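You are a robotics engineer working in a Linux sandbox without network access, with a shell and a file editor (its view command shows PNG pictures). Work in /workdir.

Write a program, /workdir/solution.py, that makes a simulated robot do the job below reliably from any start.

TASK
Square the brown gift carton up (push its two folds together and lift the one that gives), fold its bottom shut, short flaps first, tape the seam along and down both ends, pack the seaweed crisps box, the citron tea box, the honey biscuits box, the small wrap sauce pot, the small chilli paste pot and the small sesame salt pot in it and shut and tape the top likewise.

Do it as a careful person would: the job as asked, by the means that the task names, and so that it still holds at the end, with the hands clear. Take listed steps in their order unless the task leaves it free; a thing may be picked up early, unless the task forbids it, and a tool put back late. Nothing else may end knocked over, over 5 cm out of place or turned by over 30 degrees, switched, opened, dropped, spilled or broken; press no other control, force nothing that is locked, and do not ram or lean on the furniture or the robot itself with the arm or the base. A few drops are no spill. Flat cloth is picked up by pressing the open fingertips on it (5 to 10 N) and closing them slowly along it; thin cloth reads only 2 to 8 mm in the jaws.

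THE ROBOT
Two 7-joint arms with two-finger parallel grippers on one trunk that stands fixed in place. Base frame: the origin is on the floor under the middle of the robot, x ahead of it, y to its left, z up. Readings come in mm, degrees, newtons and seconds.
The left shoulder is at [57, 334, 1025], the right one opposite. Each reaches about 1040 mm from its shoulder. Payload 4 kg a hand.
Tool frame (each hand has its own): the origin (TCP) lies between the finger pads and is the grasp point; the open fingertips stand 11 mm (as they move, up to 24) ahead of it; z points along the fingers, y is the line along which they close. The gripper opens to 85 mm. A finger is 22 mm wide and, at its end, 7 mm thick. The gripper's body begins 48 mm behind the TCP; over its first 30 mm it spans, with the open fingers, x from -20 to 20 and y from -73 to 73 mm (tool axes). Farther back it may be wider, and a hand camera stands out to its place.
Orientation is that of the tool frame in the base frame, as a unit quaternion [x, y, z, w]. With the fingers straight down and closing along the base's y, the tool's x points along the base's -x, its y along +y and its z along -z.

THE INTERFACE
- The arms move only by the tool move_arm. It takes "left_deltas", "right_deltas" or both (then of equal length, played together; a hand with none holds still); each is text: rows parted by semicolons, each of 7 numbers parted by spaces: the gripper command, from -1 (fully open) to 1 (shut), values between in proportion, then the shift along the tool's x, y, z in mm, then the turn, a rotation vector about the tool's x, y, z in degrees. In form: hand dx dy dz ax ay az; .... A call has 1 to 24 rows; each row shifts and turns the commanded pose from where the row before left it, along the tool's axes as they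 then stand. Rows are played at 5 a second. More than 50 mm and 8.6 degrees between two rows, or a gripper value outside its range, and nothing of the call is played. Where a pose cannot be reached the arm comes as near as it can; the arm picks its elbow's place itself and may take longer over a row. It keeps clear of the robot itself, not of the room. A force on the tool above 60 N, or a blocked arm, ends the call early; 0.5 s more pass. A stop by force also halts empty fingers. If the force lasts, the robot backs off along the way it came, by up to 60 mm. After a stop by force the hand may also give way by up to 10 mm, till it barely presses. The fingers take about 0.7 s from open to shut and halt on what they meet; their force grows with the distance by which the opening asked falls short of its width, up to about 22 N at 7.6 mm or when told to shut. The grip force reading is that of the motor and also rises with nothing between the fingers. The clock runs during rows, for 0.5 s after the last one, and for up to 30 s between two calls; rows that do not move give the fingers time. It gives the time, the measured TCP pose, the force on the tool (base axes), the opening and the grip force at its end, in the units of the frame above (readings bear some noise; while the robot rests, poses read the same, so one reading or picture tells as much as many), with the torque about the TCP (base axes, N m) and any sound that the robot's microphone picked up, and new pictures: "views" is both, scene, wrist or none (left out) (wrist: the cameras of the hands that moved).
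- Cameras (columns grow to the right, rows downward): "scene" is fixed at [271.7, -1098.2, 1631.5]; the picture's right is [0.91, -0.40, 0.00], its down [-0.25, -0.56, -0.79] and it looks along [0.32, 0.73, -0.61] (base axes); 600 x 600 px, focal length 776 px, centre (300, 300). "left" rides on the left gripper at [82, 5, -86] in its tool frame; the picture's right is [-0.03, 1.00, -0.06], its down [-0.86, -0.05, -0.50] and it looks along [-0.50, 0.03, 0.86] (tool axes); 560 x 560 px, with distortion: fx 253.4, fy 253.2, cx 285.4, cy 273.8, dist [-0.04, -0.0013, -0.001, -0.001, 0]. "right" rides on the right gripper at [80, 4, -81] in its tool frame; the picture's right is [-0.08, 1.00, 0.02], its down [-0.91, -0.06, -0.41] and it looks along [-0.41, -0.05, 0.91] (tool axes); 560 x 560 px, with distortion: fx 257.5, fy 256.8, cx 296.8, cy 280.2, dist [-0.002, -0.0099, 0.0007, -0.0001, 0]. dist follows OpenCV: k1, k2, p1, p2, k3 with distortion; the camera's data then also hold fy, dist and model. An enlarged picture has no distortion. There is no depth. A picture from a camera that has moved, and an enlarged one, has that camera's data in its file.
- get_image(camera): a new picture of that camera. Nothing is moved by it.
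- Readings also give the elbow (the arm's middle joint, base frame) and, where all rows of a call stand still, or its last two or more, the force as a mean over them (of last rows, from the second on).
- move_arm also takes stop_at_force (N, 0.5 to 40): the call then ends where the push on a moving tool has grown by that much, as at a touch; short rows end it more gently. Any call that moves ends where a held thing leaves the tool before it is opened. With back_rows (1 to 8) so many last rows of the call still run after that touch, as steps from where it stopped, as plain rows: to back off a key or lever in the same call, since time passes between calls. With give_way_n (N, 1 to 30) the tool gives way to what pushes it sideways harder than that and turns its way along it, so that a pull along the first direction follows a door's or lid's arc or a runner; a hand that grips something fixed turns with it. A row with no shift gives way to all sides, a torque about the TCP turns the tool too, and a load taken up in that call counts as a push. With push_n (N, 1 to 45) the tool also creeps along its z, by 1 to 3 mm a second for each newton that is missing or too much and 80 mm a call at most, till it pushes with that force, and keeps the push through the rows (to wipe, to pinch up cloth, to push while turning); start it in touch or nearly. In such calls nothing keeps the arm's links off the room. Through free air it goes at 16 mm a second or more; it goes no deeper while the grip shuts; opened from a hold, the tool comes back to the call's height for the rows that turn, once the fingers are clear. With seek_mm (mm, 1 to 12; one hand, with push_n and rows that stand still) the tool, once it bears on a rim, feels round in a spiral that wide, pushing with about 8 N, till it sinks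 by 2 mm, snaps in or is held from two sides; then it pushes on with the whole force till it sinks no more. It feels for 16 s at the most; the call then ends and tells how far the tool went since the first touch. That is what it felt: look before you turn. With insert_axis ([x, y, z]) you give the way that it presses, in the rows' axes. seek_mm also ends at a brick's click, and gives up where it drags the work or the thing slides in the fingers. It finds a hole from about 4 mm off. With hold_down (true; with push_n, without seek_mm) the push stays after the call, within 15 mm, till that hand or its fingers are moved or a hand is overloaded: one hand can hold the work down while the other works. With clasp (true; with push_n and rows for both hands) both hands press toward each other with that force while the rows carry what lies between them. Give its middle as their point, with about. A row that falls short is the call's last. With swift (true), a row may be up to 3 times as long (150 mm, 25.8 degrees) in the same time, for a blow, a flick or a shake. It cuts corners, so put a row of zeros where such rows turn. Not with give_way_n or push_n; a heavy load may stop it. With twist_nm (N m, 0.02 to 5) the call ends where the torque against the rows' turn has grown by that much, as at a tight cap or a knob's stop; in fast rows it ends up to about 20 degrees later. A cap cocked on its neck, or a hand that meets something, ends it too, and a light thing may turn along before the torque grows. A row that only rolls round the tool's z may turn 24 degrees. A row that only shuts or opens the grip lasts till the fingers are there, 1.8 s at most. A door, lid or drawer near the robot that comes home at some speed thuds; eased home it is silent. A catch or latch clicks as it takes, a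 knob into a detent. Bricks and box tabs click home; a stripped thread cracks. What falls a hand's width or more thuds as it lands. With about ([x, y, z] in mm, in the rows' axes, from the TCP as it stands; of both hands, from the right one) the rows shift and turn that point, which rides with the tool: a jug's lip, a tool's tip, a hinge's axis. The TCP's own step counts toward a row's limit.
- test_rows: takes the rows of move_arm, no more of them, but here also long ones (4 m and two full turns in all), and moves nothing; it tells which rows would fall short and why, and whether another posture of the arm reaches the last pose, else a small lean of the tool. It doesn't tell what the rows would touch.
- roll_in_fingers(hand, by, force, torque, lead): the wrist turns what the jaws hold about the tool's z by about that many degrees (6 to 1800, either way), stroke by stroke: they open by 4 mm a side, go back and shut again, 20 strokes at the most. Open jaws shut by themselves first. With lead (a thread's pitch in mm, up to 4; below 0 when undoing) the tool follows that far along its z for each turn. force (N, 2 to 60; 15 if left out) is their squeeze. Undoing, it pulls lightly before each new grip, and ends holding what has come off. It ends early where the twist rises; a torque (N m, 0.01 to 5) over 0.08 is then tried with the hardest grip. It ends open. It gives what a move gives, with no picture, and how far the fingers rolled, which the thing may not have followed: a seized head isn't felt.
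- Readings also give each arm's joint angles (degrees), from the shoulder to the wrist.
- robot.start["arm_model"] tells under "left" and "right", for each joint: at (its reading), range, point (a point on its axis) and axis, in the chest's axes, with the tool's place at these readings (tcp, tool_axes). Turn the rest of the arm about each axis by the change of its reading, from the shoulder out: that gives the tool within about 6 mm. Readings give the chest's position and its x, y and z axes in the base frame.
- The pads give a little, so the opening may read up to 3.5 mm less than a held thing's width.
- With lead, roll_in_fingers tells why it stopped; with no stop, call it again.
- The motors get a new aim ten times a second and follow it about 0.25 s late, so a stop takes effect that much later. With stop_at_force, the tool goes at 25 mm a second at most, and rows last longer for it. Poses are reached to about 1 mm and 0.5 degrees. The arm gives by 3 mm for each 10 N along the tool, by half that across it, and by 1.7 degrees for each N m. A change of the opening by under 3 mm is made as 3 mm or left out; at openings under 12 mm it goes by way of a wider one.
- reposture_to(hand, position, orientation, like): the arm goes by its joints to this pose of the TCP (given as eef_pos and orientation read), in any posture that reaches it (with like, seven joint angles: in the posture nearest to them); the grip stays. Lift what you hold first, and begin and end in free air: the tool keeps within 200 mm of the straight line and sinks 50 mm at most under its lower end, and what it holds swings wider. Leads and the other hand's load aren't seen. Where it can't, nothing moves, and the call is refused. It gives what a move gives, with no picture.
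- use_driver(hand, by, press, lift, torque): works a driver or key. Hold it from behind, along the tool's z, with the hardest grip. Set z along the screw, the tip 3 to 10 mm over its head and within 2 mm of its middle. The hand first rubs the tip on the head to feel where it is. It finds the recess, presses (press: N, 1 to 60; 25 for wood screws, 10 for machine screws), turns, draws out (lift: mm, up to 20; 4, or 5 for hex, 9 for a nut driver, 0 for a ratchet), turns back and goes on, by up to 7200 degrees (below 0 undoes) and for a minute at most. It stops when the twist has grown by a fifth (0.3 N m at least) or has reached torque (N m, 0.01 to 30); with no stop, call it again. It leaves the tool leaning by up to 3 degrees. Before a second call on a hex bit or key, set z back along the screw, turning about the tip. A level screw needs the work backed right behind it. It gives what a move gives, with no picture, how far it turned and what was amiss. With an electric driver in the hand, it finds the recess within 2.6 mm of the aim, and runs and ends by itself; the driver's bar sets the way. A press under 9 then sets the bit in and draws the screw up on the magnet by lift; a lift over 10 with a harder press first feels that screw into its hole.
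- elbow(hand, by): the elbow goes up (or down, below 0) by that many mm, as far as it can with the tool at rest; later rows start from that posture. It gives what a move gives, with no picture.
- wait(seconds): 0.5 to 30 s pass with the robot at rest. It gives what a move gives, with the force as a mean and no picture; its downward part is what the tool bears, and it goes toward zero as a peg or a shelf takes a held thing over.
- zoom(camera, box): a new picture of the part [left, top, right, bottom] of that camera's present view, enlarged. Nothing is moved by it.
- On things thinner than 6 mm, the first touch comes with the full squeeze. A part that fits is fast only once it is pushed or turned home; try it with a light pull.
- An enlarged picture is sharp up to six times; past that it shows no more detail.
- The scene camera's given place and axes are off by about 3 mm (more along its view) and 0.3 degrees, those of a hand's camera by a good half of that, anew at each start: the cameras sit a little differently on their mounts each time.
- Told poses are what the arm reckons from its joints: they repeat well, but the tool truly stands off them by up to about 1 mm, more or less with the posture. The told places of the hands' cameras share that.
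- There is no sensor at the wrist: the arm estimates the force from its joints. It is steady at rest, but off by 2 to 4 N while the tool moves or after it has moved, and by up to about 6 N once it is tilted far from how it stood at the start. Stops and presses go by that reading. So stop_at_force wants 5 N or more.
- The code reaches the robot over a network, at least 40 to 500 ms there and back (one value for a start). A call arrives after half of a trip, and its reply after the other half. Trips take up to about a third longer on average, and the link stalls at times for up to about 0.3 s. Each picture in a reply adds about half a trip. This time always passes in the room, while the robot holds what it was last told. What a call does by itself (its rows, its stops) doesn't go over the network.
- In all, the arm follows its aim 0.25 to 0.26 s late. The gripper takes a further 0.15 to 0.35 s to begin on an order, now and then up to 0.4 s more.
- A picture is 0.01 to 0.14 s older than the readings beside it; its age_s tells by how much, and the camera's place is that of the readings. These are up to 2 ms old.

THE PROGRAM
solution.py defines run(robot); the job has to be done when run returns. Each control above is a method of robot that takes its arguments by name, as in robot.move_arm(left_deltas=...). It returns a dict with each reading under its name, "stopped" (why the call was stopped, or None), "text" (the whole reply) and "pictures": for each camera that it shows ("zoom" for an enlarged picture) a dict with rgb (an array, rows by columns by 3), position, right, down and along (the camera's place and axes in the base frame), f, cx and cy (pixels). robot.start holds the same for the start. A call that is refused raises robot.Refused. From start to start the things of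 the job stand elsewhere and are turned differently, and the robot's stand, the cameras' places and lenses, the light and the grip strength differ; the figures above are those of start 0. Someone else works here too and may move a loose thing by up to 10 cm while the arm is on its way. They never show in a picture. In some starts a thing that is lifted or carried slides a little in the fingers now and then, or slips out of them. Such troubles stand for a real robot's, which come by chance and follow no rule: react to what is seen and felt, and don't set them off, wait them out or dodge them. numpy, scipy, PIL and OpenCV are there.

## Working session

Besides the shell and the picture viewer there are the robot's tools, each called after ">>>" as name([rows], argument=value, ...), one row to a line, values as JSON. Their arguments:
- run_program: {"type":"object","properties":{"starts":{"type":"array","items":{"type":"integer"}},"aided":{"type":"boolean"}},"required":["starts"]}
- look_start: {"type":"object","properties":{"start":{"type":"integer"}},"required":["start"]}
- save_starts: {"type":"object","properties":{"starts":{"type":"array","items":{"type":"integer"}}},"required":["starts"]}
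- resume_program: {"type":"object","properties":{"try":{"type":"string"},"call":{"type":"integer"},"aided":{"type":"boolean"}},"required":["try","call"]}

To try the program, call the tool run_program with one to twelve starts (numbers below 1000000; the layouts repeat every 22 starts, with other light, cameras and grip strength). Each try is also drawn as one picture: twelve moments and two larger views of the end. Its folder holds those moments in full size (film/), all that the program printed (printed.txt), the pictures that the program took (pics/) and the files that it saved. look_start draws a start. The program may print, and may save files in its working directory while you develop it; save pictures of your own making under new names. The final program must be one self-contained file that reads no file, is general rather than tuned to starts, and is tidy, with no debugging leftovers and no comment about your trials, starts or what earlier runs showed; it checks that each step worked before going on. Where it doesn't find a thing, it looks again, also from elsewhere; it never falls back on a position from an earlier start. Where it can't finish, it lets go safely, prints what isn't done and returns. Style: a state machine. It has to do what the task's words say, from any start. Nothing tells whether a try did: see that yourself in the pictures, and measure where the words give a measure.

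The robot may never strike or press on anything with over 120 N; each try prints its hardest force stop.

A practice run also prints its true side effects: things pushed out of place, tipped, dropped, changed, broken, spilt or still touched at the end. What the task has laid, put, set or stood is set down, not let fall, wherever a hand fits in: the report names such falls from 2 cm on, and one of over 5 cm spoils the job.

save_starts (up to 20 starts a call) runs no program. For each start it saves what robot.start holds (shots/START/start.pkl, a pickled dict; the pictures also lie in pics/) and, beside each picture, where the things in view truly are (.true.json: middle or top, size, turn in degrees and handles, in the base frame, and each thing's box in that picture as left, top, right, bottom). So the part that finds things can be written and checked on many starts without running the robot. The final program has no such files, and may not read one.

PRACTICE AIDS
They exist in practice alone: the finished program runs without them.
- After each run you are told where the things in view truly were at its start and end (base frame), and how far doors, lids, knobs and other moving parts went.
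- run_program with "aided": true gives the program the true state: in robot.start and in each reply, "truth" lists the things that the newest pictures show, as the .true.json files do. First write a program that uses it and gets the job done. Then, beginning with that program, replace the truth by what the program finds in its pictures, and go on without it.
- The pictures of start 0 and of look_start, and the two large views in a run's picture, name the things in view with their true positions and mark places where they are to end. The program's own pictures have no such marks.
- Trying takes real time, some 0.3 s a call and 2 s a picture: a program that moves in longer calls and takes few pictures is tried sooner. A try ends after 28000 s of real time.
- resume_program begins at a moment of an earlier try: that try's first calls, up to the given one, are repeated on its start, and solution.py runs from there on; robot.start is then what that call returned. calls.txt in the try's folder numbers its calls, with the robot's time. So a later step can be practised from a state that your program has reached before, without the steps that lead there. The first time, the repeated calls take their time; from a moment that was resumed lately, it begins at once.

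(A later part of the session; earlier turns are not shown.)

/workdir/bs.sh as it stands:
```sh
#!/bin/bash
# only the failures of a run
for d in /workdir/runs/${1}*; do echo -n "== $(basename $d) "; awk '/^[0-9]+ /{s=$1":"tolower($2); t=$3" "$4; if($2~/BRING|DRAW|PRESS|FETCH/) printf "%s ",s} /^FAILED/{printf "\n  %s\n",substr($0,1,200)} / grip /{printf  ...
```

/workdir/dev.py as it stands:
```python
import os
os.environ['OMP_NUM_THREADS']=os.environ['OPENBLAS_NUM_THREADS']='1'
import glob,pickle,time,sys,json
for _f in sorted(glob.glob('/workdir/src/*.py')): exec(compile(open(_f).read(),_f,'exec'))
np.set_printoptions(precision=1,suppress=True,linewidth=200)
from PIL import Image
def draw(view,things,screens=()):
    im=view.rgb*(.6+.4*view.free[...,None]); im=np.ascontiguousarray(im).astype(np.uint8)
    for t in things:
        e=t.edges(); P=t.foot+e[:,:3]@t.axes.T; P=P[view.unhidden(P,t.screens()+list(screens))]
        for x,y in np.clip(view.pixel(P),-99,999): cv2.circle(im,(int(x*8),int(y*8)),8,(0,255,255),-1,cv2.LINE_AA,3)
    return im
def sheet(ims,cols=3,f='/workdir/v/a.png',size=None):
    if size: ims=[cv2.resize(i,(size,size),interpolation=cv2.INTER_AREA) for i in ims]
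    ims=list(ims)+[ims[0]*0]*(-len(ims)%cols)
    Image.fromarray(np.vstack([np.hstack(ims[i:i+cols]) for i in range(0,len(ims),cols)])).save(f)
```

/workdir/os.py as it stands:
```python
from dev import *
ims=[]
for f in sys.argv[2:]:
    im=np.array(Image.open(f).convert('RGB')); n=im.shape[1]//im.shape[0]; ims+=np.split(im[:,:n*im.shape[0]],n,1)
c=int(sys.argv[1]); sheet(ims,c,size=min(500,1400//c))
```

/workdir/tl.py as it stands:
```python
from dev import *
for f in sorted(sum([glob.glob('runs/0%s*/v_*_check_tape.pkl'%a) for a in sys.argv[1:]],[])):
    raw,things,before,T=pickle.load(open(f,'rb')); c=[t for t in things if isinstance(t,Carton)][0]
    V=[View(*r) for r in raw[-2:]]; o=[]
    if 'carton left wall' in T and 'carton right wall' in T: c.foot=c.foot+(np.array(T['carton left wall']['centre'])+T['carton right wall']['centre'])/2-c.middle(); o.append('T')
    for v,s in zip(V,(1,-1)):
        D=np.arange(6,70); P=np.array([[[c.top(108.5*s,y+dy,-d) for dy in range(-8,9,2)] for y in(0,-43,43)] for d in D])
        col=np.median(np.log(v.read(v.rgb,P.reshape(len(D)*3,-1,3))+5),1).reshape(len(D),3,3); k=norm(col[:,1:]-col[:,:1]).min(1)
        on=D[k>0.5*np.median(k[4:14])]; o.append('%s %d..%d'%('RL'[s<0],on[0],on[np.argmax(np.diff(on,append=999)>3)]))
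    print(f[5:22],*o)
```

>>> run_program(starts=[89,95,86,87,91,101,103,104], aided=true)

```text
start 89: the program ran to its end; ended at 1202 s after 541 calls; force stops 0; side effects: none; picture: runs/073_start89/film.png
truly, at the start (base frame, mm): brown gift carton middle [568.0, -277.0, 736.0], turned -86.0 degrees; seaweed crisps box middle [611.0, -18.0, 756.0], turned 73.0 degrees; brown gift carton inside top [528.0, -280.0, 818.0], turned -86.0 degrees; citron tea box middle [684.0, -15.0, 756.0], turned -86.0 degrees; honey biscuits box middle [761.0, -20.0, 756.0], turned 72.0 degrees; small wrap sauce pot middle [761.0, -110.0, 756.0], turned 91.0 degrees; small chilli paste pot middle [693.0, -95.0, 756.0], turned -102.0 degrees; small sesame salt pot middle [612.0, -99.0, 756.0], turned 130.0 degrees; brown gift carton left wall middle [566.0, -252.0, 743.0], turned to 2.0 degrees (shut 90.0, open 0.0); brown gift carton left bottom flap middle [484.0, -258.0, 743.0], turned to 0.0 degrees (shut 90.0, open 0.0); brown gift carton front bottom flap middle [482.0, -283.0, 736.0], turned to 0.0 degrees (shut 90.0, open 0.0); brown gift carton left top flap middle [649.0, -247.0, 743.0], turned to 0.0 degrees (shut 90.0, open 0.0); brown gift carton back wall middle [578.0, -437.0, 745.0], turned to 178.0 degrees (shut 90.0, open 0.0); brown gift carton front top flap middle [654.0, -272.0, 736.0], turned to 0.0 degrees (shut 90.0, open 0.0); brown gift carton back bottom flap middle [492.0, -443.0, 745.0], turned to 0.0 degrees (shut 90.0, open 0.0); brown gift carton right wall middle [580.0, -462.0, 739.0], turned to 2.0 degrees (shut 90.0, open 0.0)
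truly, at the end (base frame, mm): brown gift carton middle [673.0, -354.0, 782.0], turned -91.0 degrees; seaweed crisps box middle [593.0, -303.0, 795.0], turned -1.0 degrees; brown gift carton inside top [592.0, -352.0, 742.0], turned -91.0 degrees; citron tea box middle [592.0, -407.0, 795.0], turned 179.0 degrees; honey biscuits box middle [592.0, -356.0, 792.0], turned 178.0 degrees; small wrap sauce pot middle [593.0, -355.0, 756.0], turned -78.0 degrees; small chilli paste pot middle [591.0, -416.0, 759.0], turned -167.0 degrees; small sesame salt pot middle [593.0, -298.0, 759.0], turned 176.0 degrees; brown gift carton right top flap middle [589.0, -421.0, 823.0], turned to 90.0 degrees (shut 90.0, open 0.0); brown gift carton back top flap middle [550.0, -357.0, 827.0], turned to 90.3 degrees (shut 90.0, open 0.0); brown gift carton right wall middle [589.0, -462.0, 782.0], turned to 88.0 degrees (shut 90.0, open 0.0); brown gift carton back wall middle [510.0, -356.0, 782.0], turned to 92.0 degrees (shut 90.0, open 0.0); brown gift carton front top flap middle [633.0, -353.0, 827.0], turned to 90.3 degrees (shut 90.0, open 0.0); brown gift carton left top flap middle [594.0, -289.0, 823.0], turned to 90.0 degrees (shut 90.0, open 0.0); red tape gun middle [607.0, -633.0, 763.0], turned -37.0 degrees; brown gift carton back bottom flap middle [550.0, -357.0, 736.0], turned to 90.0 degrees (shut 90.0, open 0.0)
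truly, parts that move: brown gift carton left wall turns from 90 (shut) to 0 (open) degrees: 2 at the start, 2 to 90.9 on the way, 88 at the end; brown gift carton left bottom flap turns from 90 (shut) to 0 (open) degrees: 0 at the start, 0 to 91.9 on the way, 89.7 at the end; brown gift carton front bottom flap turns from 90 (shut) to 0 (open) degrees: 0 at the start, -0.4 to 90.3 on the way, 90 at the end; brown gift carton left top flap turns from 90 (shut) to 0 (open) degrees: 0 at the start, 0 to 92.4 on the way, 90 at the end; brown gift carton back wall turns from 90 (shut) to 0 (open) degrees: 178 at the start, 45 to 178 on the way, 92 at the end; brown gift carton front top flap turns from 90 (shut) to 0 (open) degrees: 0 at the start, 0 to 90.3 on the way, 90.3 at the end; brown gift carton back bottom flap turns from 90 (shut) to 0 (open) degrees: 0 at the start, 0 to 90.3 on the way, 90 at the end; brown gift carton right wall turns from 90 (shut) to 0 (open) degrees: 2 at the start, 2 to 135 on the way, 88 at the end

start 95: the program ran to its end; ended at 1345 s after 549 calls; force stops 0; side effects: none; picture: runs/073_start95/film.png
truly, at the start (base frame, mm): seaweed crisps box middle [621.0, 26.0, 763.0], turned -165.0 degrees; brown gift carton inside top [571.0, -394.0, 824.0], turned -76.0 degrees; citron tea box middle [737.0, -97.0, 763.0], turned -163.0 degrees; honey biscuits box middle [678.0, -36.0, 763.0], turned 167.0 degrees; small wrap sauce pot middle [800.0, -20.0, 763.0], turned 4.0 degrees; small chilli paste pot middle [694.0, 86.0, 763.0], turned 31.0 degrees; small sesame salt pot middle [732.0, 24.0, 763.0], turned -8.0 degrees; brown gift carton left bottom flap middle [524.0, -380.0, 749.0], turned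 to 0.0 degrees (shut 90.0, open 0.0); brown gift carton front bottom flap middle [526.0, -405.0, 743.0], turned to 0.0 degrees (shut 90.0, open 0.0); brown gift carton left wall middle [604.0, -360.0, 749.0], turned to 2.0 degrees (shut 90.0, open 0.0); brown gift carton left top flap middle [684.0, -341.0, 749.0], turned to 0.0 degrees (shut 90.0, open 0.0); brown gift carton front top flap middle [694.0, -364.0, 743.0], turned to 0.0 degrees (shut 90.0, open 0.0); brown gift carton back bottom flap middle [563.0, -560.0, 752.0], turned to 0.0 degrees (shut 90.0, open 0.0); brown gift carton back wall middle [647.0, -540.0, 752.0], turned to 178.0 degrees (shut 90.0, open 0.0); brown gift carton right bottom flap middle [573.0, -584.0, 746.0], turned to -0.0 degrees (shut 90.0, open 0.0)
truly, at the end (base frame, mm): brown gift carton middle [731.0, -345.0, 788.0], turned -91.0 degrees; seaweed crisps box middle [648.0, -398.0, 802.0], turned -1.0 degrees; small wrap sauce pot middle [649.0, -346.0, 762.0], turned -105.0 degrees; small chilli paste pot middle [649.0, -404.0, 766.0], turned -95.0 degrees; small sesame salt pot middle [650.0, -288.0, 766.0], turned 9.0 degrees; brown gift carton right top flap middle [647.0, -412.0, 830.0], turned to 90.0 degrees (shut 90.0, open 0.0); brown gift carton back top flap middle [608.0, -348.0, 834.0], turned to 90.1 degrees (shut 90.0, open 0.0); brown gift carton back wall middle [567.0, -347.0, 788.0], turned to 92.0 degrees (shut 90.0, open 0.0); brown gift carton right wall middle [647.0, -453.0, 788.0], turned to 88.0 degrees (shut 90.0, open 0.0); brown gift carton front top flap middle [690.0, -344.0, 834.0], turned to 90.3 degrees (shut 90.0, open 0.0); brown gift carton left top flap middle [652.0, -280.0, 830.0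], turned to 90.0 degrees (shut 90.0, open 0.0)
truly, parts that move: brown gift carton left bottom flap turns from 90 (shut) to 0 (open) degrees: 0 at the start, 0 to 92.3 on the way, 89.7 at the end; brown gift carton front bottom flap turns from 90 (shut) to 0 (open) degrees: 0 at the start, -0.4 to 90.3 on the way, 90 at the end; brown gift carton left wall turns from 90 (shut) to 0 (open) degrees: 2 at the start, 2 to 135 on the way, 88 at the end; brown gift carton left top flap turns from 90 (shut) to 0 (open) degrees: 0 at the start, 0 to 92.5 on the way, 90 at the end; brown gift carton front top flap turns from 90 (shut) to 0 (open) degrees: 0 at the start, 0 to 90.3 on the way, 90.3 at the end; brown gift carton back bottom flap turns from 90 (shut) to 0 (open) degrees: 0 at the start, 0 to 90.3 on the way, 90 at the end; brown gift carton back wall turns from 90 (shut) to 0 (open) degrees: 178 at the start, 45 to 178 on the way, 92 at the end; brown gift carton right bottom flap turns from 90 (shut) to 0 (open) degrees: -0 at the start, -0 to 92.3 on the way, 89.7 at the end

start 86: the program ran to its end; ended at 1324 s after 549 calls; force stops 0; side effects: none; picture: runs/073_start86/film.png
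truly, at the start (base frame, mm): seaweed crisps box middle [799.0, -65.0, 754.0], turned 126.0 degrees; brown gift carton inside top [640.0, -294.0, 815.0], turned -124.0 degrees; citron tea box middle [711.0, -60.0, 754.0], turned 84.0 degrees; honey biscuits box middle [629.0, -47.0, 754.0], turned -102.0 degrees; small wrap sauce pot middle [740.0, 17.0, 754.0], turned 63.0 degrees; small chilli paste pot middle [812.0, 16.0, 754.0], turned -68.0 degrees; small sesame salt pot middle [647.0, 37.0, 754.0], turned 103.0 degrees; brown gift carton front bottom flap middle [601.0, -267.0, 734.0], turned to 0.0 degrees (shut 90.0, open 0.0); brown gift carton left bottom flap middle [618.0, -249.0, 740.0], turned to 0.0 degrees (shut 90.0, open 0.0); brown gift carton back bottom flap middle [512.0, -400.0, 743.0], turned to 0.0 degrees (shut 90.0, open 0.0); brown gift carton right bottom flap middle [501.0, -423.0, 736.0], turned to -0.0 degrees (shut 90.0, open 0.0); brown gift carton left wall middle [686.0, -295.0, 740.0], turned to 2.0 degrees (shut 90.0, open 0.0); brown gift carton back wall middle [583.0, -448.0, 743.0], turned to 178.0 degrees (shut 90.0, open 0.0); brown gift carton right wall middle [569.0, -469.0, 736.0], turned to 2.0 degrees (shut 90.0, open 0.0); brown gift carton left top flap middle [755.0, -341.0, 740.0], turned to 0.0 degrees (shut 90.0, open 0.0); brown gift carton front top flap middle [744.0, -364.0, 734.0], turned to 0.0 degrees (shut 90.0, open 0.0)
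truly, at the end (base frame, mm): brown gift carton middle [709.0, -321.0, 779.0], turned -92.0 degrees; seaweed crisps box middle [628.0, -318.0, 789.0], turned 177.0 degrees; brown gift carton inside top [627.0, -318.0, 740.0], turned -92.0 degrees; citron tea box middle [629.0, -271.0, 793.0], turned 177.0 degrees; honey biscuits box middle [626.0, -370.0, 793.0], turned -3.0 degrees; small wrap sauce pot middle [629.0, -264.0, 757.0], turned 127.0 degrees; small chilli paste pot middle [626.0, -321.0, 753.0], turned -177.0 degrees; small sesame salt pot middle [626.0, -376.0, 757.0], turned -115.0 degrees; brown gift carton right top flap middle [623.0, -387.0, 821.0], turned to 90.0 degrees (shut 90.0, open 0.0); brown gift carton back top flap middle [586.0, -322.0, 825.0], turned to 90.2 degrees (shut 90.0, open 0.0); brown gift carton right wall middle [623.0, -428.0, 779.0], turned to 88.0 degrees (shut 90.0, open 0.0); brown gift carton back wall middle [545.0, -320.0, 779.0], turned to 92.0 degrees (shut 90.0, open 0.0); brown gift carton front top flap middle [668.0, -320.0, 825.0], turned to 90.3 degrees (shut 90.0, open 0.0); brown gift carton right bottom flap middle [623.0, -387.0, 737.0], turned to 89.7 degrees (shut 90.0, open 0.0); brown gift carton left top flap middle [631.0, -255.0, 821.0], turned to 90.0 degrees (shut 90.0, open 0.0); brown gift carton back bottom flap middle [586.0, -322.0, 734.0], turned to 90.0 degrees (shut 90.0, open 0.0)
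truly, parts that move: brown gift carton front bottom flap turns from 90 (shut) to 0 (open) degrees: 0 at the start, -0.7 to 90.3 on the way, 90 at the end; brown gift carton left bottom flap turns from 90 (shut) to 0 (open) degrees: 0 at the start, 0 to 91.3 on the way, 89.7 at the end; brown gift carton back bottom flap turns from 90 (shut) to 0 (open) degrees: 0 at the start, 0 to 90.3 on the way, 90 at the end; brown gift carton right bottom flap turns from 90 (shut) to 0 (open) degrees: -0 at the start, -0 to 91.6 on the way, 89.7 at the end; brown gift carton left wall turns from 90 (shut) to 0 (open) degrees: 2 at the start, 2 to 135 on the way, 88 at the end; brown gift carton back wall turns from 90 (shut) to 0 (open) degrees: 178 at the start, 45 to 178 on the way, 92 at the end; brown gift carton right wall turns from 90 (shut) to 0 (open) degrees: 2 at the start, 2 to 135 on the way, 88 at the end; brown gift carton left top flap turns from 90 (shut) to 0 (open) degrees: 0 at the start, 0 to 91.9 on the way, 90 at the end

start 87: the program ran to its end; ended at 1554 s after 660 calls; force stops 0; side effects: none; picture: runs/073_start87/film.png
truly, at the start (base frame, mm): brown gift carton middle [655.0, -278.0, 751.0], turned -70.0 degrees; seaweed crisps box middle [630.0, 51.0, 771.0], turned -85.0 degrees; brown gift carton inside top [618.0, -291.0, 833.0], turned -70.0 degrees; citron tea box middle [786.0, -12.0, 771.0], turned 61.0 degrees; honey biscuits box middle [711.0, 24.0, 771.0], turned 7.0 degrees; small wrap sauce pot middle [612.0, -28.0, 771.0], turned -38.0 degrees; small chilli paste pot middle [740.0, -89.0, 771.0], turned -52.0 degrees; small sesame salt pot middle [676.0, -49.0, 771.0], turned 14.0 degrees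; brown gift carton left bottom flap middle [569.0, -283.0, 758.0], turned to 0.0 degrees (shut 90.0, open 0.0); brown gift carton front bottom flap middle [574.0, -308.0, 751.0], turned to 0.0 degrees (shut 90.0, open 0.0); brown gift carton left wall middle [646.0, -254.0, 758.0], turned to 2.0 degrees (shut 90.0, open 0.0); brown gift carton back bottom flap middle [629.0, -458.0, 761.0], turned to 0.0 degrees (shut 90.0, open 0.0); brown gift carton left top flap middle [724.0, -226.0, 758.0], turned to 0.0 degrees (shut 90.0, open 0.0); brown gift carton front top flap middle [736.0, -248.0, 751.0], turned to 0.0 degrees (shut 90.0, open 0.0); brown gift carton back wall middle [710.0, -428.0, 761.0], turned to 178.0 degrees (shut 90.0, open 0.0); goods tray middle [698.0, -17.0, 755.0], turned -108.0 degrees
truly, at the end (base frame, mm): brown gift carton middle [681.0, -389.0, 797.0], turned -92.0 degrees; seaweed crisps box middle [599.0, -463.0, 814.0], turned 180.0 degrees; brown gift carton inside top [599.0, -386.0, 757.0], turned -92.0 degrees; citron tea box middle [599.0, -392.0, 807.0], turned -3.0 degrees; honey biscuits box middle [600.0, -337.0, 811.0], turned -2.0 degrees; small wrap sauce pot middle [599.0, -448.0, 774.0], turned 103.0 degrees; small chilli paste pot middle [599.0, -389.0, 771.0], turned -171.0 degrees; small sesame salt pot middle [599.0, -331.0, 775.0], turned 53.0 degrees; brown gift carton right top flap middle [596.0, -455.0, 839.0], turned to 89.6 degrees (shut 90.0, open 0.0); brown gift carton back top flap middle [558.0, -391.0, 843.0], turned to 89.9 degrees (shut 90.0, open 0.0); brown gift carton back wall middle [517.0, -389.0, 797.0], turned to 92.1 degrees (shut 90.0, open 0.0); brown gift carton right wall middle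 [595.0, -496.0, 797.0], turned to 87.9 degrees (shut 90.0, open 0.0); brown gift carton front top flap middle [640.0, -388.0, 842.0], turned to 89.9 degrees (shut 90.0, open 0.0); brown gift carton left top flap middle [602.0, -323.0, 839.0], turned to 89.7 degrees (shut 90.0, open 0.0); brown gift carton back bottom flap middle [558.0, -391.0, 751.0], turned to 90.0 degrees (shut 90.0, open 0.0); brown gift carton left wall middle [602.0, -282.0, 797.0], turned to 87.9 degrees (shut 90.0, open 0.0)
truly, parts that move: brown gift carton left bottom flap turns from 90 (shut) to 0 (open) degrees: 0 at the start, 0 to 92.8 on the way, 89.7 at the end; brown gift carton front bottom flap turns from 90 (shut) to 0 (open) degrees: 0 at the start, -0.4 to 90.3 on the way, 90 at the end; brown gift carton left wall turns from 90 (shut) to 0 (open) degrees: 2 at the start, 2 to 91.1 on the way, 87.9 at the end; brown gift carton back bottom flap turns from 90 (shut) to 0 (open) degrees: 0 at the start, 0 to 90.3 on the way, 90 at the end; brown gift carton left top flap turns from 90 (shut) to 0 (open) degrees: 0 at the start, 0 to 90.5 on the way, 89.7 at the end; brown gift carton front top flap turns from 90 (shut) to 0 (open) degrees: 0 at the start, -0.5 to 90.3 on the way, 89.9 at the end; brown gift carton back wall turns from 90 (shut) to 0 (open) degrees: 178 at the start, 45 to 178 on the way, 92.1 at the end; brown gift carton back top flap turns from 90 (shut) to 0 (open) degrees: 0 at the start, -3.2 to 90.2 on the way, 89.9 at the end
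The tape does not cover the seam and both ends; taping again.

start 91: the program ran to its end; ended at 1789 s after 721 calls; force stops 0; side effects: none; picture: runs/073_start91/film.png
truly, at the start (base frame, mm): brown gift carton middle [630.0, -364.0, 735.0], turned -102.0 degrees; seaweed crisps box middle [736.0, -89.0, 755.0], turned -132.0 degrees; brown gift carton inside top [591.0, -356.0, 817.0], turned -102.0 degrees; citron tea box middle [691.0, -151.0, 755.0], turned 145.0 degrees; honey biscuits box middle [761.0, -7.0, 755.0], turned -25.0 degrees; small wrap sauce pot middle [692.0, 34.0, 755.0], turned -154.0 degrees; small chilli paste pot middle [629.0, -97.0, 755.0], turned 115.0 degrees; small sesame salt pot middle [650.0, -27.0, 755.0], turned 130.0 degrees; brown gift carton back bottom flap middle [513.0, -503.0, 744.0], turned to 0.0 degrees (shut 90.0, open 0.0); brown gift carton front bottom flap middle [546.0, -346.0, 735.0], turned to 0.0 degrees (shut 90.0, open 0.0); brown gift carton left bottom flap middle [555.0, -323.0, 742.0], turned to 0.0 degrees (shut 90.0, open 0.0); brown gift carton back wall middle [598.0, -521.0, 744.0], turned to 178.0 degrees (shut 90.0, open 0.0); brown gift carton left wall middle [635.0, -340.0, 742.0], turned to 2.0 degrees (shut 90.0, open 0.0); goods tray middle [699.0, -55.0, 739.0], turned 148.0 degrees; brown gift carton back top flap middle [682.0, -538.0, 744.0], turned to 0.0 degrees (shut 90.0, open 0.0); brown gift carton left top flap middle [716.0, -356.0, 742.0], turned to 0.0 degrees (shut 90.0, open 0.0)
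truly, at the end (base frame, mm): brown gift carton middle [684.0, -377.0, 780.0], turned -92.0 degrees; seaweed crisps box middle [603.0, -323.0, 794.0], turned -1.0 degrees; brown gift carton inside top [602.0, -375.0, 741.0], turned -92.0 degrees; citron tea box middle [603.0, -379.0, 791.0], turned 178.0 degrees; honey biscuits box middle [603.0, -428.0, 794.0], turned 179.0 degrees; small wrap sauce pot middle [601.0, -438.0, 758.0], turned 115.0 degrees; small chilli paste pot middle [604.0, -377.0, 755.0], turned 67.0 degrees; small sesame salt pot middle [605.0, -318.0, 758.0], turned -139.0 degrees; brown gift carton right top flap middle [599.0, -443.0, 822.0], turned to 89.9 degrees (shut 90.0, open 0.0); brown gift carton back top flap middle [561.0, -378.0, 826.0], turned to 90.2 degrees (shut 90.0, open 0.0); brown gift carton right wall middle [599.0, -484.0, 780.0], turned to 88.4 degrees (shut 90.0, open 0.0); brown gift carton back wall middle [520.0, -377.0, 780.0], turned to 91.6 degrees (shut 90.0, open 0.0); brown gift carton front top flap middle [643.0, -376.0, 826.0], turned to 90.2 degrees (shut 90.0, open 0.0); brown gift carton left top flap middle [605.0, -311.0, 822.0], turned to 89.9 degrees (shut 90.0, open 0.0); brown gift carton back bottom flap middle [561.0, -378.0, 735.0], turned to 90.0 degrees (shut 90.0, open 0.0); brown gift carton left wall middle [605.0, -270.0, 780.0], turned to 88.4 degrees (shut 90.0, open 0.0)
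truly, parts that move: brown gift carton back bottom flap turns from 90 (shut) to 0 (open) degrees: 0 at the start, 0 to 90.3 on the way, 90 at the end; brown gift carton front bottom flap turns from 90 (shut) to 0 (open) degrees: 0 at the start, 0 to 90.3 on the way, 90 at the end; brown gift carton left bottom flap turns from 90 (shut) to 0 (open) degrees: 0 at the start, 0 to 91.7 on the way, 89.7 at the end; brown gift carton back wall turns from 90 (shut) to 0 (open) degrees: 178 at the start, 45 to 178 on the way, 91.6 at the end; brown gift carton left wall turns from 90 (shut) to 0 (open) degrees: 2 at the start, 2 to 90.9 on the way, 88.4 at the end; brown gift carton back top flap turns from 90 (shut) to 0 (open) degrees: 0 at the start, 0 to 90.3 on the way, 90.2 at the end; brown gift carton left top flap turns from 90 (shut) to 0 (open) degrees: 0 at the start, 0 to 92.5 on the way, 89.9 at the end; brown gift carton front top flap turns from 90 (shut) to 0 (open) degrees: 0 at the start, -0.2 to 90.3 on the way, 90.2 at the end

start 101: the program ran to its end; ended at 1147 s after 500 calls; force stops 0; side effects: none; picture: runs/073_start101/film.png
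truly, at the start (base frame, mm): brown gift carton middle [646.0, -16.0, 739.0], turned -79.0 degrees; seaweed crisps box middle [583.0, 181.0, 759.0], turned 112.0 degrees; brown gift carton inside top [607.0, -24.0, 820.0], turned -79.0 degrees; citron tea box middle [748.0, 171.0, 759.0], turned -89.0 degrees; honey biscuits box middle [648.0, 179.0, 759.0], turned 108.0 degrees; small wrap sauce pot middle [592.0, 265.0, 759.0], turned 16.0 degrees; small chilli paste pot middle [762.0, 264.0, 759.0], turned 179.0 degrees; small sesame salt pot middle [686.0, 263.0, 759.0], turned -40.0 degrees; brown gift carton left bottom flap middle [560.0, -7.0, 745.0], turned to 0.0 degrees (shut 90.0, open 0.0); brown gift carton front bottom flap middle [561.0, -33.0, 739.0], turned to 0.0 degrees (shut 90.0, open 0.0); brown gift carton back bottom flap middle [592.0, -189.0, 748.0], turned to 0.0 degrees (shut 90.0, open 0.0); brown gift carton left wall middle [641.0, 9.0, 745.0], turned to 2.0 degrees (shut 90.0, open 0.0); brown gift carton right bottom flap middle [600.0, -213.0, 741.0], turned to -0.0 degrees (shut 90.0, open 0.0); brown gift carton back wall middle [676.0, -173.0, 748.0], turned to 178.0 degrees (shut 90.0, open 0.0); brown gift carton right wall middle [681.0, -198.0, 741.0], turned to 2.0 degrees (shut 90.0, open 0.0); brown gift carton left top flap middle [722.0, 25.0, 745.0], turned to 0.0 degrees (shut 90.0, open 0.0)
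truly, at the end (base frame, mm): brown gift carton middle [744.0, -65.0, 784.0], turned -82.0 degrees; seaweed crisps box middle [670.0, -130.0, 798.0], turned 7.0 degrees; brown gift carton inside top [663.0, -76.0, 745.0], turned -82.0 degrees; honey biscuits box middle [656.0, -25.0, 798.0], turned -173.0 degrees; small wrap sauce pot middle [657.0, -19.0, 762.0], turned 83.0 degrees; small chilli paste pot middle [673.0, -136.0, 762.0], turned 96.0 degrees; small sesame salt pot middle [663.0, -77.0, 760.0], turned 50.0 degrees
truly, parts that move: brown gift carton left bottom flap turns from 90 (shut) to 0 (open) degrees: 0 at the start, 0 to 92.7 on the way, 89.7 at the end; brown gift carton front bottom flap turns from 90 (shut) to 0 (open) degrees: 0 at the start, -0.3 to 90.3 on the way, 90 at the end; brown gift carton back bottom flap turns from 90 (shut) to 0 (open) degrees: 0 at the start, 0 to 90.3 on the way, 90 at the end; brown gift carton left wall turns from 90 (shut) to 0 (open) degrees: 2 at the start, 2 to 90.2 on the way, 88 at the end; brown gift carton right bottom flap turns from 90 (shut) to 0 (open) degrees: -0 at the start, -0 to 92.1 on the way, 89.7 at the end; brown gift carton back wall turns from 90 (shut) to 0 (open) degrees: 178 at the start, 45 to 178 on the way, 92 at the end; brown gift carton right wall turns from 90 (shut) to 0 (open) degrees: 2 at the start, 2 to 135 on the way, 88 at the end; brown gift carton left top flap turns from 90 (shut) to 0 (open) degrees: 0 at the start, 0 to 92.2 on the way, 90 at the end

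start 103: the program ran to its end; ended at 1341 s after 556 calls; force stops 0; side effects: none; picture: runs/073_start103/film.png
truly, at the start (base frame, mm): brown gift carton middle [662.0, -56.0, 737.0], turned -101.0 degrees; seaweed crisps box middle [763.0, 211.0, 757.0], turned -83.0 degrees; brown gift carton inside top [623.0, -48.0, 819.0], turned -101.0 degrees; citron tea box middle [608.0, 213.0, 757.0], turned 91.0 degrees; honey biscuits box middle [682.0, 228.0, 757.0], turned 9.0 degrees; small wrap sauce pot middle [592.0, 116.0, 757.0], turned -13.0 degrees; small chilli paste pot middle [779.0, 122.0, 757.0], turned 145.0 degrees; small sesame salt pot middle [676.0, 145.0, 757.0], turned 70.0 degrees; brown gift carton front bottom flap middle [577.0, -39.0, 737.0], turned to 0.0 degrees (shut 90.0, open 0.0); brown gift carton left bottom flap middle [586.0, -15.0, 744.0], turned to 0.0 degrees (shut 90.0, open 0.0); brown gift carton back bottom flap middle [546.0, -196.0, 746.0], turned to 0.0 degrees (shut 90.0, open 0.0); brown gift carton right bottom flap middle [544.0, -221.0, 740.0], turned to -0.0 degrees (shut 90.0, open 0.0); brown gift carton left wall middle [667.0, -32.0, 744.0], turned to 2.0 degrees (shut 90.0, open 0.0); brown gift carton back wall middle [630.0, -213.0, 746.0], turned to 178.0 degrees (shut 90.0, open 0.0); brown gift carton right wall middle [625.0, -238.0, 740.0], turned to 2.0 degrees (shut 90.0, open 0.0); goods tray middle [684.0, 176.0, 741.0], turned -91.0 degrees
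truly, at the end (base frame, mm): brown gift carton middle [753.0, -118.0, 783.0], turned -86.0 degrees; seaweed crisps box middle [670.0, -125.0, 793.0], turned 4.0 degrees; brown gift carton inside top [671.0, -124.0, 743.0], turned -86.0 degrees; citron tea box middle [666.0, -77.0, 796.0], turned -176.0 degrees; honey biscuits box middle [677.0, -182.0, 796.0], turned 4.0 degrees; small wrap sauce pot middle [671.0, -127.0, 757.0], turned 177.0 degrees; small chilli paste pot middle [666.0, -68.0, 760.0], turned -93.0 degrees; small sesame salt pot middle [677.0, -187.0, 760.0], turned -20.0 degrees
truly, parts that move: brown gift carton front bottom flap turns from 90 (shut) to 0 (open) degrees: 0 at the start, -0.3 to 90.3 on the way, 90 at the end; brown gift carton left bottom flap turns from 90 (shut) to 0 (open) degrees: 0 at the start, 0 to 91.8 on the way, 89.7 at the end; brown gift carton back bottom flap turns from 90 (shut) to 0 (open) degrees: 0 at the start, 0 to 90.3 on the way, 90 at the end; brown gift carton right bottom flap turns from 90 (shut) to 0 (open) degrees: -0 at the start, -0 to 91.9 on the way, 89.7 at the end; brown gift carton left wall turns from 90 (shut) to 0 (open) degrees: 2 at the start, 2 to 90.1 on the way, 88 at the end; brown gift carton back wall turns from 90 (shut) to 0 (open) degrees: 178 at the start, 45 to 178 on the way, 92 at the end; brown gift carton right wall turns from 90 (shut) to 0 (open) degrees: 2 at the start, 2 to 135 on the way, 88 at the end; brown gift carton right top flap turns from 90 (shut) to 0 (open) degrees: -0 at the start, -0 to 92.9 on the way, 90 at the end

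start 104: the program ran to its end; ended at 1157 s after 513 calls; force stops 0; side effects: none; picture: runs/073_start104/film.png
truly, at the start (base frame, mm): brown gift carton middle [653.0, -242.0, 745.0], turned -118.0 degrees; seaweed crisps box middle [761.0, -25.0, 765.0], turned -118.0 degrees; brown gift carton inside top [618.0, -223.0, 826.0], turned -118.0 degrees; citron tea box middle [669.0, -2.0, 765.0], turned -154.0 degrees; honey biscuits box middle [592.0, -8.0, 765.0], turned -85.0 degrees; small wrap sauce pot middle [671.0, 75.0, 765.0], turned -144.0 degrees; small chilli paste pot middle [595.0, 72.0, 765.0], turned -139.0 degrees; small sesame salt pot middle [759.0, 58.0, 765.0], turned 12.0 degrees; brown gift carton back bottom flap middle [501.0, -342.0, 754.0], turned to 0.0 degrees (shut 90.0, open 0.0); brown gift carton right bottom flap middle [493.0, -366.0, 747.0], turned to -0.0 degrees (shut 90.0, open 0.0); brown gift carton back wall middle [578.0, -383.0, 754.0], turned to 178.0 degrees (shut 90.0, open 0.0); brown gift carton front bottom flap middle [576.0, -201.0, 745.0], turned to 0.0 degrees (shut 90.0, open 0.0); brown gift carton left bottom flap middle [592.0, -181.0, 751.0], turned to 0.0 degrees (shut 90.0, open 0.0); brown gift carton back top flap middle [654.0, -423.0, 754.0], turned to 0.0 degrees (shut 90.0, open 0.0); brown gift carton left wall middle [664.0, -219.0, 751.0], turned to 2.0 degrees (shut 90.0, open 0.0); brown gift carton front top flap middle [729.0, -282.0, 745.0], turned to 0.0 degrees (shut 90.0, open 0.0)
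truly, at the end (base frame, mm): brown gift carton middle [720.0, -283.0, 790.0], turned -92.0 degrees; seaweed crisps box middle [640.0, -284.0, 802.0], turned -2.0 degrees; brown gift carton inside top [639.0, -280.0, 751.0], turned -92.0 degrees; citron tea box middle [639.0, -336.0, 804.0], turned -2.0 degrees; honey biscuits box middle [642.0, -232.0, 804.0], turned -3.0 degrees; small wrap sauce pot middle [639.0, -342.0, 768.0], turned 50.0 degrees; small chilli paste pot middle [641.0, -228.0, 768.0], turned 152.0 degrees; small sesame salt pot middle [641.0, -285.0, 766.0], turned -116.0 degrees; brown gift carton right top flap middle [635.0, -349.0, 832.0], turned to 90.0 degrees (shut 90.0, open 0.0); brown gift carton right wall middle [634.0, -389.0, 790.0], turned to 88.0 degrees (shut 90.0, open 0.0); brown gift carton back top flap middle [597.0, -284.0, 836.0], turned to 90.3 degrees (shut 90.0, open 0.0); brown gift carton back wall middle [557.0, -282.0, 790.0], turned to 92.0 degrees (shut 90.0, open 0.0); red tape gun middle [677.0, -588.0, 772.0], turned 28.0 degrees; brown gift carton front top flap middle [680.0, -282.0, 836.0], turned to 90.3 degrees (shut 90.0, open 0.0); brown gift carton right bottom flap middle [635.0, -349.0, 748.0], turned to 89.7 degrees (shut 90.0, open 0.0); brown gift carton back bottom flap middle [597.0, -284.0, 745.0], turned to 90.0 degrees (shut 90.0, open 0.0)
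truly, parts that move: brown gift carton back bottom flap turns from 90 (shut) to 0 (open) degrees: 0 at the start, 0 to 90.3 on the way, 90 at the end; brown gift carton right bottom flap turns from 90 (shut) to 0 (open) degrees: -0 at the start, -0 to 91.5 on the way, 89.7 at the end; brown gift carton back wall turns from 90 (shut) to 0 (open) degrees: 178 at the start, 45 to 178 on the way, 92 at the end; brown gift carton front bottom flap turns from 90 (shut) to 0 (open) degrees: 0 at the start, -0.2 to 90.3 on the way, 90 at the end; brown gift carton left bottom flap turns from 90 (shut) to 0 (open) degrees: 0 at the start, 0 to 91.4 on the way, 89.7 at the end; brown gift carton back top flap turns from 90 (shut) to 0 (open) degrees: 0 at the start, 0 to 90.3 on the way, 90.3 at the end; brown gift carton left wall turns from 90 (shut) to 0 (open) degrees: 2 at the start, 2 to 91.4 on the way, 88 at the end; brown gift carton front top flap turns from 90 (shut) to 0 (open) degrees: 0 at the start, 0 to 90.3 on the way, 90.3 at the end
```

```bash
cd /workdir; ./bs.sh 073; ./py tl.py 73
```

```text
== 073_start101 (0.0) (0.5) 499:end t=1147 real=1542
== 073_start103 11:draw_gun_aside (0.4) (0.2) 553:end t=1341 real=1724
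== 073_start104 
  FAILED 146 Trouble('the tape gun is not where it was') take_gun:444 grasp_gun:421 g:51 confirm:130
(0.0) (0.3) 513:end t=1157 real=1580
== 073_start86 (0.3) 
  FAILED 272 Trouble('the pot is not where it was') pack:649 pick_up:666 g:51 confirm:130
(0.3) 546:end t=1324 real=1738
== 073_start87 (0.5) 
  FAILED 337 Trouble('the right hand met something on its way') pack:649 pick_up:667 creep:213
345:bring_back (0.6) 
  FAILED 533 Trouble('the left hand has no room or reach for its work') tape:496 plan:67 plan:53
552:fetch_gun 581:press_flaps (0.9) 654:end t=1554 real=2084
== 073_start89 (0.2) 
  FAILED 393 Trouble('the box is not properly between the fingers') pack:649 pick_up:668 take:191
(0.1) 538:end t=1202 real=1603
== 073_start91 
  FAILED 152 Trouble('the right hand has lost what it held') tape:452 reach:63 approach:305 travel:349 heed:190
160:fetch_gun 190:fetch_gun 215:press_flaps 
  FAILED 229 Trouble('the right hand has lost what it held') take_gun:445 shift:202 go:199 move:176 heed:190
238:fetch_gun 264:fetch_gun 288:press_flaps (0.6) 
  FAILED 525 Trouble('the box is not properly between the fingers') pack:649 pick_up:668 take:191
(-0.5) 719:end t=1789 real=2153
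== 073_start95 (-0.5) (0.1) 543:end t=1345 real=1706
073_start101/v_20 T R 6..58 L 6..60
073_start101/v_49 T R 6..69 L 6..69
073_start103/v_22 T R 6..58 L 6..63
073_start103/v_55 T R 6..69 L 6..69
073_start104/v_21 T R 6..60 L 6..58
073_start104/v_51 T R 6..69 L 6..69
073_start86/v_207 T R 6..66 L 6..61
073_start86/v_544 T R 6..69 L 6..69
073_start87/v_208 T R 6..64 L 6..58
073_start87/v_581 T R 6..69 L 6..29
073_start87/v_651 T R 6..69 L 6..69
073_start89/v_209 T R 6..59 L 6..59
073_start89/v_535 T R 6..69 L 6..69
073_start91/v_361 T R 6..55 L 6..59
073_start91/v_716 T R 6..69 L 6..69
073_start95/v_212 T R 6..63 L 6..61
073_start95/v_540 T R 6..69 L 6..69
```

```bash
cd /workdir && awk '{n=$1+0; if($1=="FAILED") n=$2+0} n>=318&&n<=440' runs/073_start87/log.txt | cut -c1-170; awk '($1>=330&&$1<=340)' runs/073_start87/moves.txt | cut -c1-250; ls runs/073_start87/o_3[2-9]* runs/073_start87/o_4[0-6]*
```

```text
330 PACK t=789 real=1031
   336 confirm box [565.6 -124. 747.9] -102.1 s=0.54 err [-1.4 -2. -1.1] -0
FAILED 337 Trouble('the right hand met something on its way') pack:649 pick_up:667 creep:213
337 !PACK t=807 real=1047
338 INSPECT t=811 real=1050
   345 locate carton [628.5 -301.4 747.9] -91.4 s=0.32 l=2 r=-2 c=93 err [1. -1.4 -2.1] lb=89.9 lw=87.6 rw=87.6
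345 BRING_BACK t=825 real=1063
   352 confirm carton [627.3 -300.9 747.9] -90.7 s=0.22 l=2 r=-2 c=93 err [-0.2 -0.9 -2.1] lb=89.9 lw=87.6 rw=87.6
357 INSPECT t=850 real=1089
   363 locate carton [598.8 -383. 747.9] -90.7 s=0.36 l=2 c=93 err [0.3 -2. -2.1] lb=89.8 lw=87.6 rw=87.6
363 COUNT_GOODS t=859 real=1099
   366 packed False box [579.7 -383. 787.4] 4.8 s=0.23 err [12.7 -261. 38.4] -73
368 PACK t=874 real=1112
   372 confirm box [565. -123.8 747.9] 77.6 s=0.56 err [-2. -1.8 -1.1] -0
   385 confirm carton [596.2 -379.2 747.9] -90.9 s=0.24 l=2 c=93 err [-2.3 1.8 -2.1] fb=90.1 lw=87.6 rw=87.6
   391 packed True box [596.1 -383.4 787.4] -0.2 s=0.62 err [-2.9 1.6 -1.6] 1
391 PACK t=916 real=1155
   395 confirm box [707. 50. 751.9] 12.7 s=0.71 err [1. 0. -1.1] -0
411 PACK t=951 real=1191
   416 confirm box [554.7 -153.6 747.9] -70.5 s=0.57 err [0.7 2.4 -1.1] -0
   429 confirm carton [596.4 -378.3 747.9] -90.7 s=0.29 l=2 c=93 err [-1.6 2.7 -2.1] fb=90.1 lb=89.8 lw=87.6
   435 packed True box [596.3 -326.9 790.9] -0.3 s=0.59 err [-2.7 2.1 -2.1] 1
435 PACK t=993 real=1237
   440 confirm box [624.8 71.2 751.9] -78.7 s=0.60 err [1.8 2.2 -1.1] 0
330 move set_down:683 l p[ 567.5 -121.9  858.7] lag[ 0.1  0.1 -0.2] F[-0.6  0.1  2. ] w80.8/0.0 q[ 64  47  25  83  -1  28 -36] 
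331 repo pick_up:665 l p[ 460.   514.2 1078.6] lag F[ 2.8 -0.1 -1.6] w80.8/0.1 q[ -5   8  29  94 -12  66  37] 
332 repo pick_up:665 l p[ 441.2  525.1 1085.5] lag F[-0.2  0.3 -0.3] w80.8/0.2 q[ -7   7  30  95 -13  68  40] 
333 move pick_up:665 r p[ 625.6 -360.2  975.6] lag[-0.9 -0.2 -0.3] F[ 0.4  0.5 -1.2] w85.0/0.0 q[-13  46 -38  59  36  90  52] 
334 repo pick_up:665 r p[ 546.1 -121.9  999.7] lag F[ 0.4 -0.2  1.1] w85.0/0.1 q[  2  40 -40  66  20  84  61] 
335 repo pick_up:665 r p[ 567.5 -122.4  859. ] lag F[ 0.4  1.  -0.2] w85.0/0.0 q[ 49  38  31  99 -14  34 -27] 
336 zoom pick_up:666 
337 move pick_up:667 r p[ 566.9 -122.8  800.4] lag[ 1.2  1.1 21.5] F[0.5 2.1 1.4] w85.0/0.0 q[ 46  43  28 101 -16  25 -26] stopped in row 14 (right hand): the force on the tool changed by as much as was asked; the commanded pose now lies on the row's
338 move recover:723 r p[ 527.5 -114.   923.3] lag[ 0.2  0.4 -0.6] F[-1.1  0.9  0.2] w85.0/0.1 q[ 57  29  36 101  -9  41 -33] 
339 repo inspect:62 r p[ 521.5 -145.9  960.9] lag F[0.4 1.9 0. ] w85.0/0.0 q[ 75  26  48 110  17  33 -58] 
340 repo inspect:62 r p[ 564.7 -428.4  991.3] lag F[1.9 2.6 0.7] w85.0/0.0 q[-12  18  25 121  96 -46 -48] 
runs/073_start87/o_336_confirm.jpg
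runs/073_start87/o_345_locate.jpg
runs/073_start87/o_352_confirm.jpg
runs/073_start87/o_363_locate.jpg
runs/073_start87/o_366_packed.jpg
runs/073_start87/o_368_count_goods.jpg
runs/073_start87/o_372_confirm.jpg
runs/073_start87/o_385_confirm.jpg
runs/073_start87/o_391_packed.jpg
runs/073_start87/o_395_confirm.jpg
runs/073_start87/o_416_confirm.jpg
runs/073_start87/o_429_confirm.jpg
runs/073_start87/o_435_packed.jpg
runs/073_start87/o_440_confirm.jpg
runs/073_start87/o_453_confirm.jpg
runs/073_start87/o_459_packed.jpg
runs/073_start87/o_467_locate.jpg
```

```bash
cd /workdir && awk '{n=$1+0; if($1=="FAILED") n=$2+0} n>=205&&n<=330||n>=440&&n<=470' runs/073_start87/log.txt | grep -v " t=" | cut -c1-130; awk '($1>=454&&$1<=459)||($1>=525&&$1<=536)' runs/073_start87/moves.txt | cut -c1-170; cd runs/073_start87; ../../py ../../os.py 3 $PWD/o_336_confirm.jpg $PWD/o_345_locate.jpg $PWD/o_453_confirm.jpg $PWD/o_459_packed.jpg $PWD/o_435_packed.jpg; ls -la /workdir/v/a.png
```

```text
   217 confirm carton [631.8 -310.1 747.9] -90.8 s=0.21 l=90 r=90 n=90 f=90 c=91 err [-1.2 -4.1 -2.1] bb=90.2 fb=90.3 lb=90 rb=90 
   230 locate carton [623.9 -301. 747.9] -90.1 s=0.43 l=4 n=2 c=89 bb=90.2 fb=90.2 lb=89.9 lw=87.6
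   238 confirm carton [627.8 -307.8 747.9] -92.2 s=0.18 l=4 n=2 c=89 err [3.3 -4.8 -1.6] bb=90.2 fb=90.2 lb=89.9 lw=87.6 rw=87.6
   251 locate carton [628.1 -303.3 747.9] -91.0 s=0.35 r=-5 c=93 err [1.6 -2.3 -2.1] lb=89.9 lw=87.6 rw=87.6
   258 confirm pot [744.7 -62.5 751.9] 11.8 s=0.73 err [-1.3 -3.5 -1.1] 59
   267 confirm carton [626.5 -297.6 747.9] -91.0 s=0.29 r=-5 c=93 err [-0. 3.4 -2.1] fb=90.2 lw=87.6 rw=87.6
   273 packed True pot [625.4 -296.8 751.4] -5.5 s=0.57 err [-1.6 2.2 -1.6] -16
   277 confirm pot [678.6 -22.9 751.9] -38.8 s=0.73 err [-0.4 3.1 -1.1] -58
   286 confirm carton [626.1 -296.3 747.9] -91.0 s=0.29 r=-5 c=93 err [-0.9 3.2 -2.1] fb=90.2 lb=89.9 lw=87.6
   292 packed True pot [625.4 -239. 754.9] 8.6 s=0.70 err [-1.6 3. -2.1] -45
   296 confirm pot [608.6 -11.1 751.9] 15.5 s=0.70 err [-3.4 -0.1 -1.1] 48
   305 confirm carton [627.8 -303.4 747.9] -91.0 s=0.28 r=-5 c=93 err [0.8 -3.9 -2.1] bb=90.2 rb=89.9 rw=87.6
   311 packed True pot [628.2 -362. 754.9] -8.2 s=0.52 err [1.2 -3. -2.1] 68
   314 confirm box [785.2 20.7 751.9] 66.0 s=0.69 err [1.2 -0.3 -1.1] -0
   440 confirm box [624.8 71.2 751.9] -78.7 s=0.60 err [1.8 2.2 -1.1] 0
   453 confirm carton [600.5 -385.6 747.9] -90.3 s=0.25 l=2 c=93 err [2.5 -4.6 -2.1] bb=90.1 rb=89.8 rw=87.6
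   459 packed True box [600.3 -430.5 790.9] -1.3 s=0.38 err [1.3 2.5 -1.1] -0
   467 locate carton [598.9 -382.3 747.9] -90.6 s=0.34 l=2 c=93 err [0.4 -1.3 -2.1] lb=89.8 lw=87.6 rw=87.6
454 move set_down:678 r p[ 596.7 -432.8  867.4] lag[ 0.2 -0.1  0.5] F[-0.1  0.2  0.3] w71.6/0.5 q[ -16   43  -20   82 -150  -61 -106] 
455 move set_down:679 r p[ 596.3 -433.1  835.7] lag[-0.2 -0.4 -0.2] F[1.  0.2 3.2] w71.6/1.3 q[ -15   45  -19   84 -149  -57 -107] 
456 move set_down:681 r p[ 596.5 -432.8  820.8] lag[-0.  -0.1  0.9] F[-0.4  0.7  2.7] w71.6/1.4 q[ -15   47  -19   84 -148  -55 -108] 
457 move set_down:682 r p[ 596.4 -432.8  820.6] lag[-0.1 -0.1  0.7] F[-0.3  0.6  2.3] w79.6/0.0 q[ -15   47  -19   84 -148  -55 -108] 
458 move set_down:683 r p[ 596.1 -432.6  977.2] lag[-0.4  0.1  1.3] F[ 0.7  1.  -0.4] w79.6/0.1 q[ -16   36  -22   72 -154  -76 -100] 
459 zoom pack:657 
525 move tape:480 r p[ 604.4 -393.4 1035.9] lag[ 2.1 -2.3  8. ] F[ 0.6 -0.9  9.8] w22.0/34.3 q[-57  25 -61 131 -26 -33  46] heard: rip, rip, rip 
526 move tape:480 r p[ 604.1 -377.8 1035.9] lag[ 1.7 -2.4  8. ] F[-1.   0.8  8.8] w22.0/34.5 q[-54  24 -60 132 -29 -34  46] 
527 move tape:483 l p[ 599.7 -300.7  906.9] lag[0.1 0.4 1.1] F[-2.9  1.5  0.4] w85.0/0.0 q[ 33  63  -2  54 -68  48 -81] 
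528 repo tape:484 l p[ 551.8  427.  1082.9] lag F[ 2.3  1.7 -1.9] w85.0/0.0 q[-49  20 -33  86 -13  64   9] 
529 repo tape:484 l p[ 441.2  525.6 1085.3] lag F[-0.1 -2.3  0.7] w85.0/0.0 q[-67  10 -40  93  -1  66  29] 
530 move tape:486 r p[ 604.2 -303.2 1035.9] lag[ 1.  -2.8  8. ] F[-0.2  0.4  9.2] w22.0/35.0 q[-35  23 -56 132 -43 -42  49] heard: rip, rip, rip 
531 move lead:457 r p[ 603.4 -145.7  998.2] lag[-1.5 -2.1  0.6] F[-0.3  1.8 -3.4] w22.0/35.3 q[ 21  43 -39 113 -73 -88  89] 
532 move lead:457 r p[604.2 -85.1 898.4] lag[-1.4 -2.1  0.9] F[-0.9  1.7 -1.7] w22.0/35.1 q[  40   66  -23   98  -74 -101  103] 
533 elbo tape:495 r p[604.3 -84.7 897.7] lag F[-1.4  2.8 -3.6] w22.0/34.6 q[ 49  63 -10  98 -80 -91 101] 
534 repo put_down:701 l p[ 441.9  524.8 1085.4] lag F[-0.8 -0.5  0.5] w85.0/0.0 q[-67  10 -40  93  -1  66  29] 
535 move put_down:702 r p[526.2 -44.1 993.6] lag[-0.7 -0.8  0.1] F[ 0.   1.8 -4.9] w22.0/35.4 q[ 57  51 -14 101 -90 -97 109] heard: snap 
536 repo stow_gun:512 r p[ 660.2 -134.6 1054.4] lag F[-0.2  4.4 -3.4] w22.0/35.0 q[ 21  27 -20 114 -63 -51  65] 
-rw-r--r-- 1 agent agent 1316478 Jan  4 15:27 /workdir/v/a.png
python3.13: can't open file '/workdir/../../os.py': [Errno 2] No such file or directory
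```

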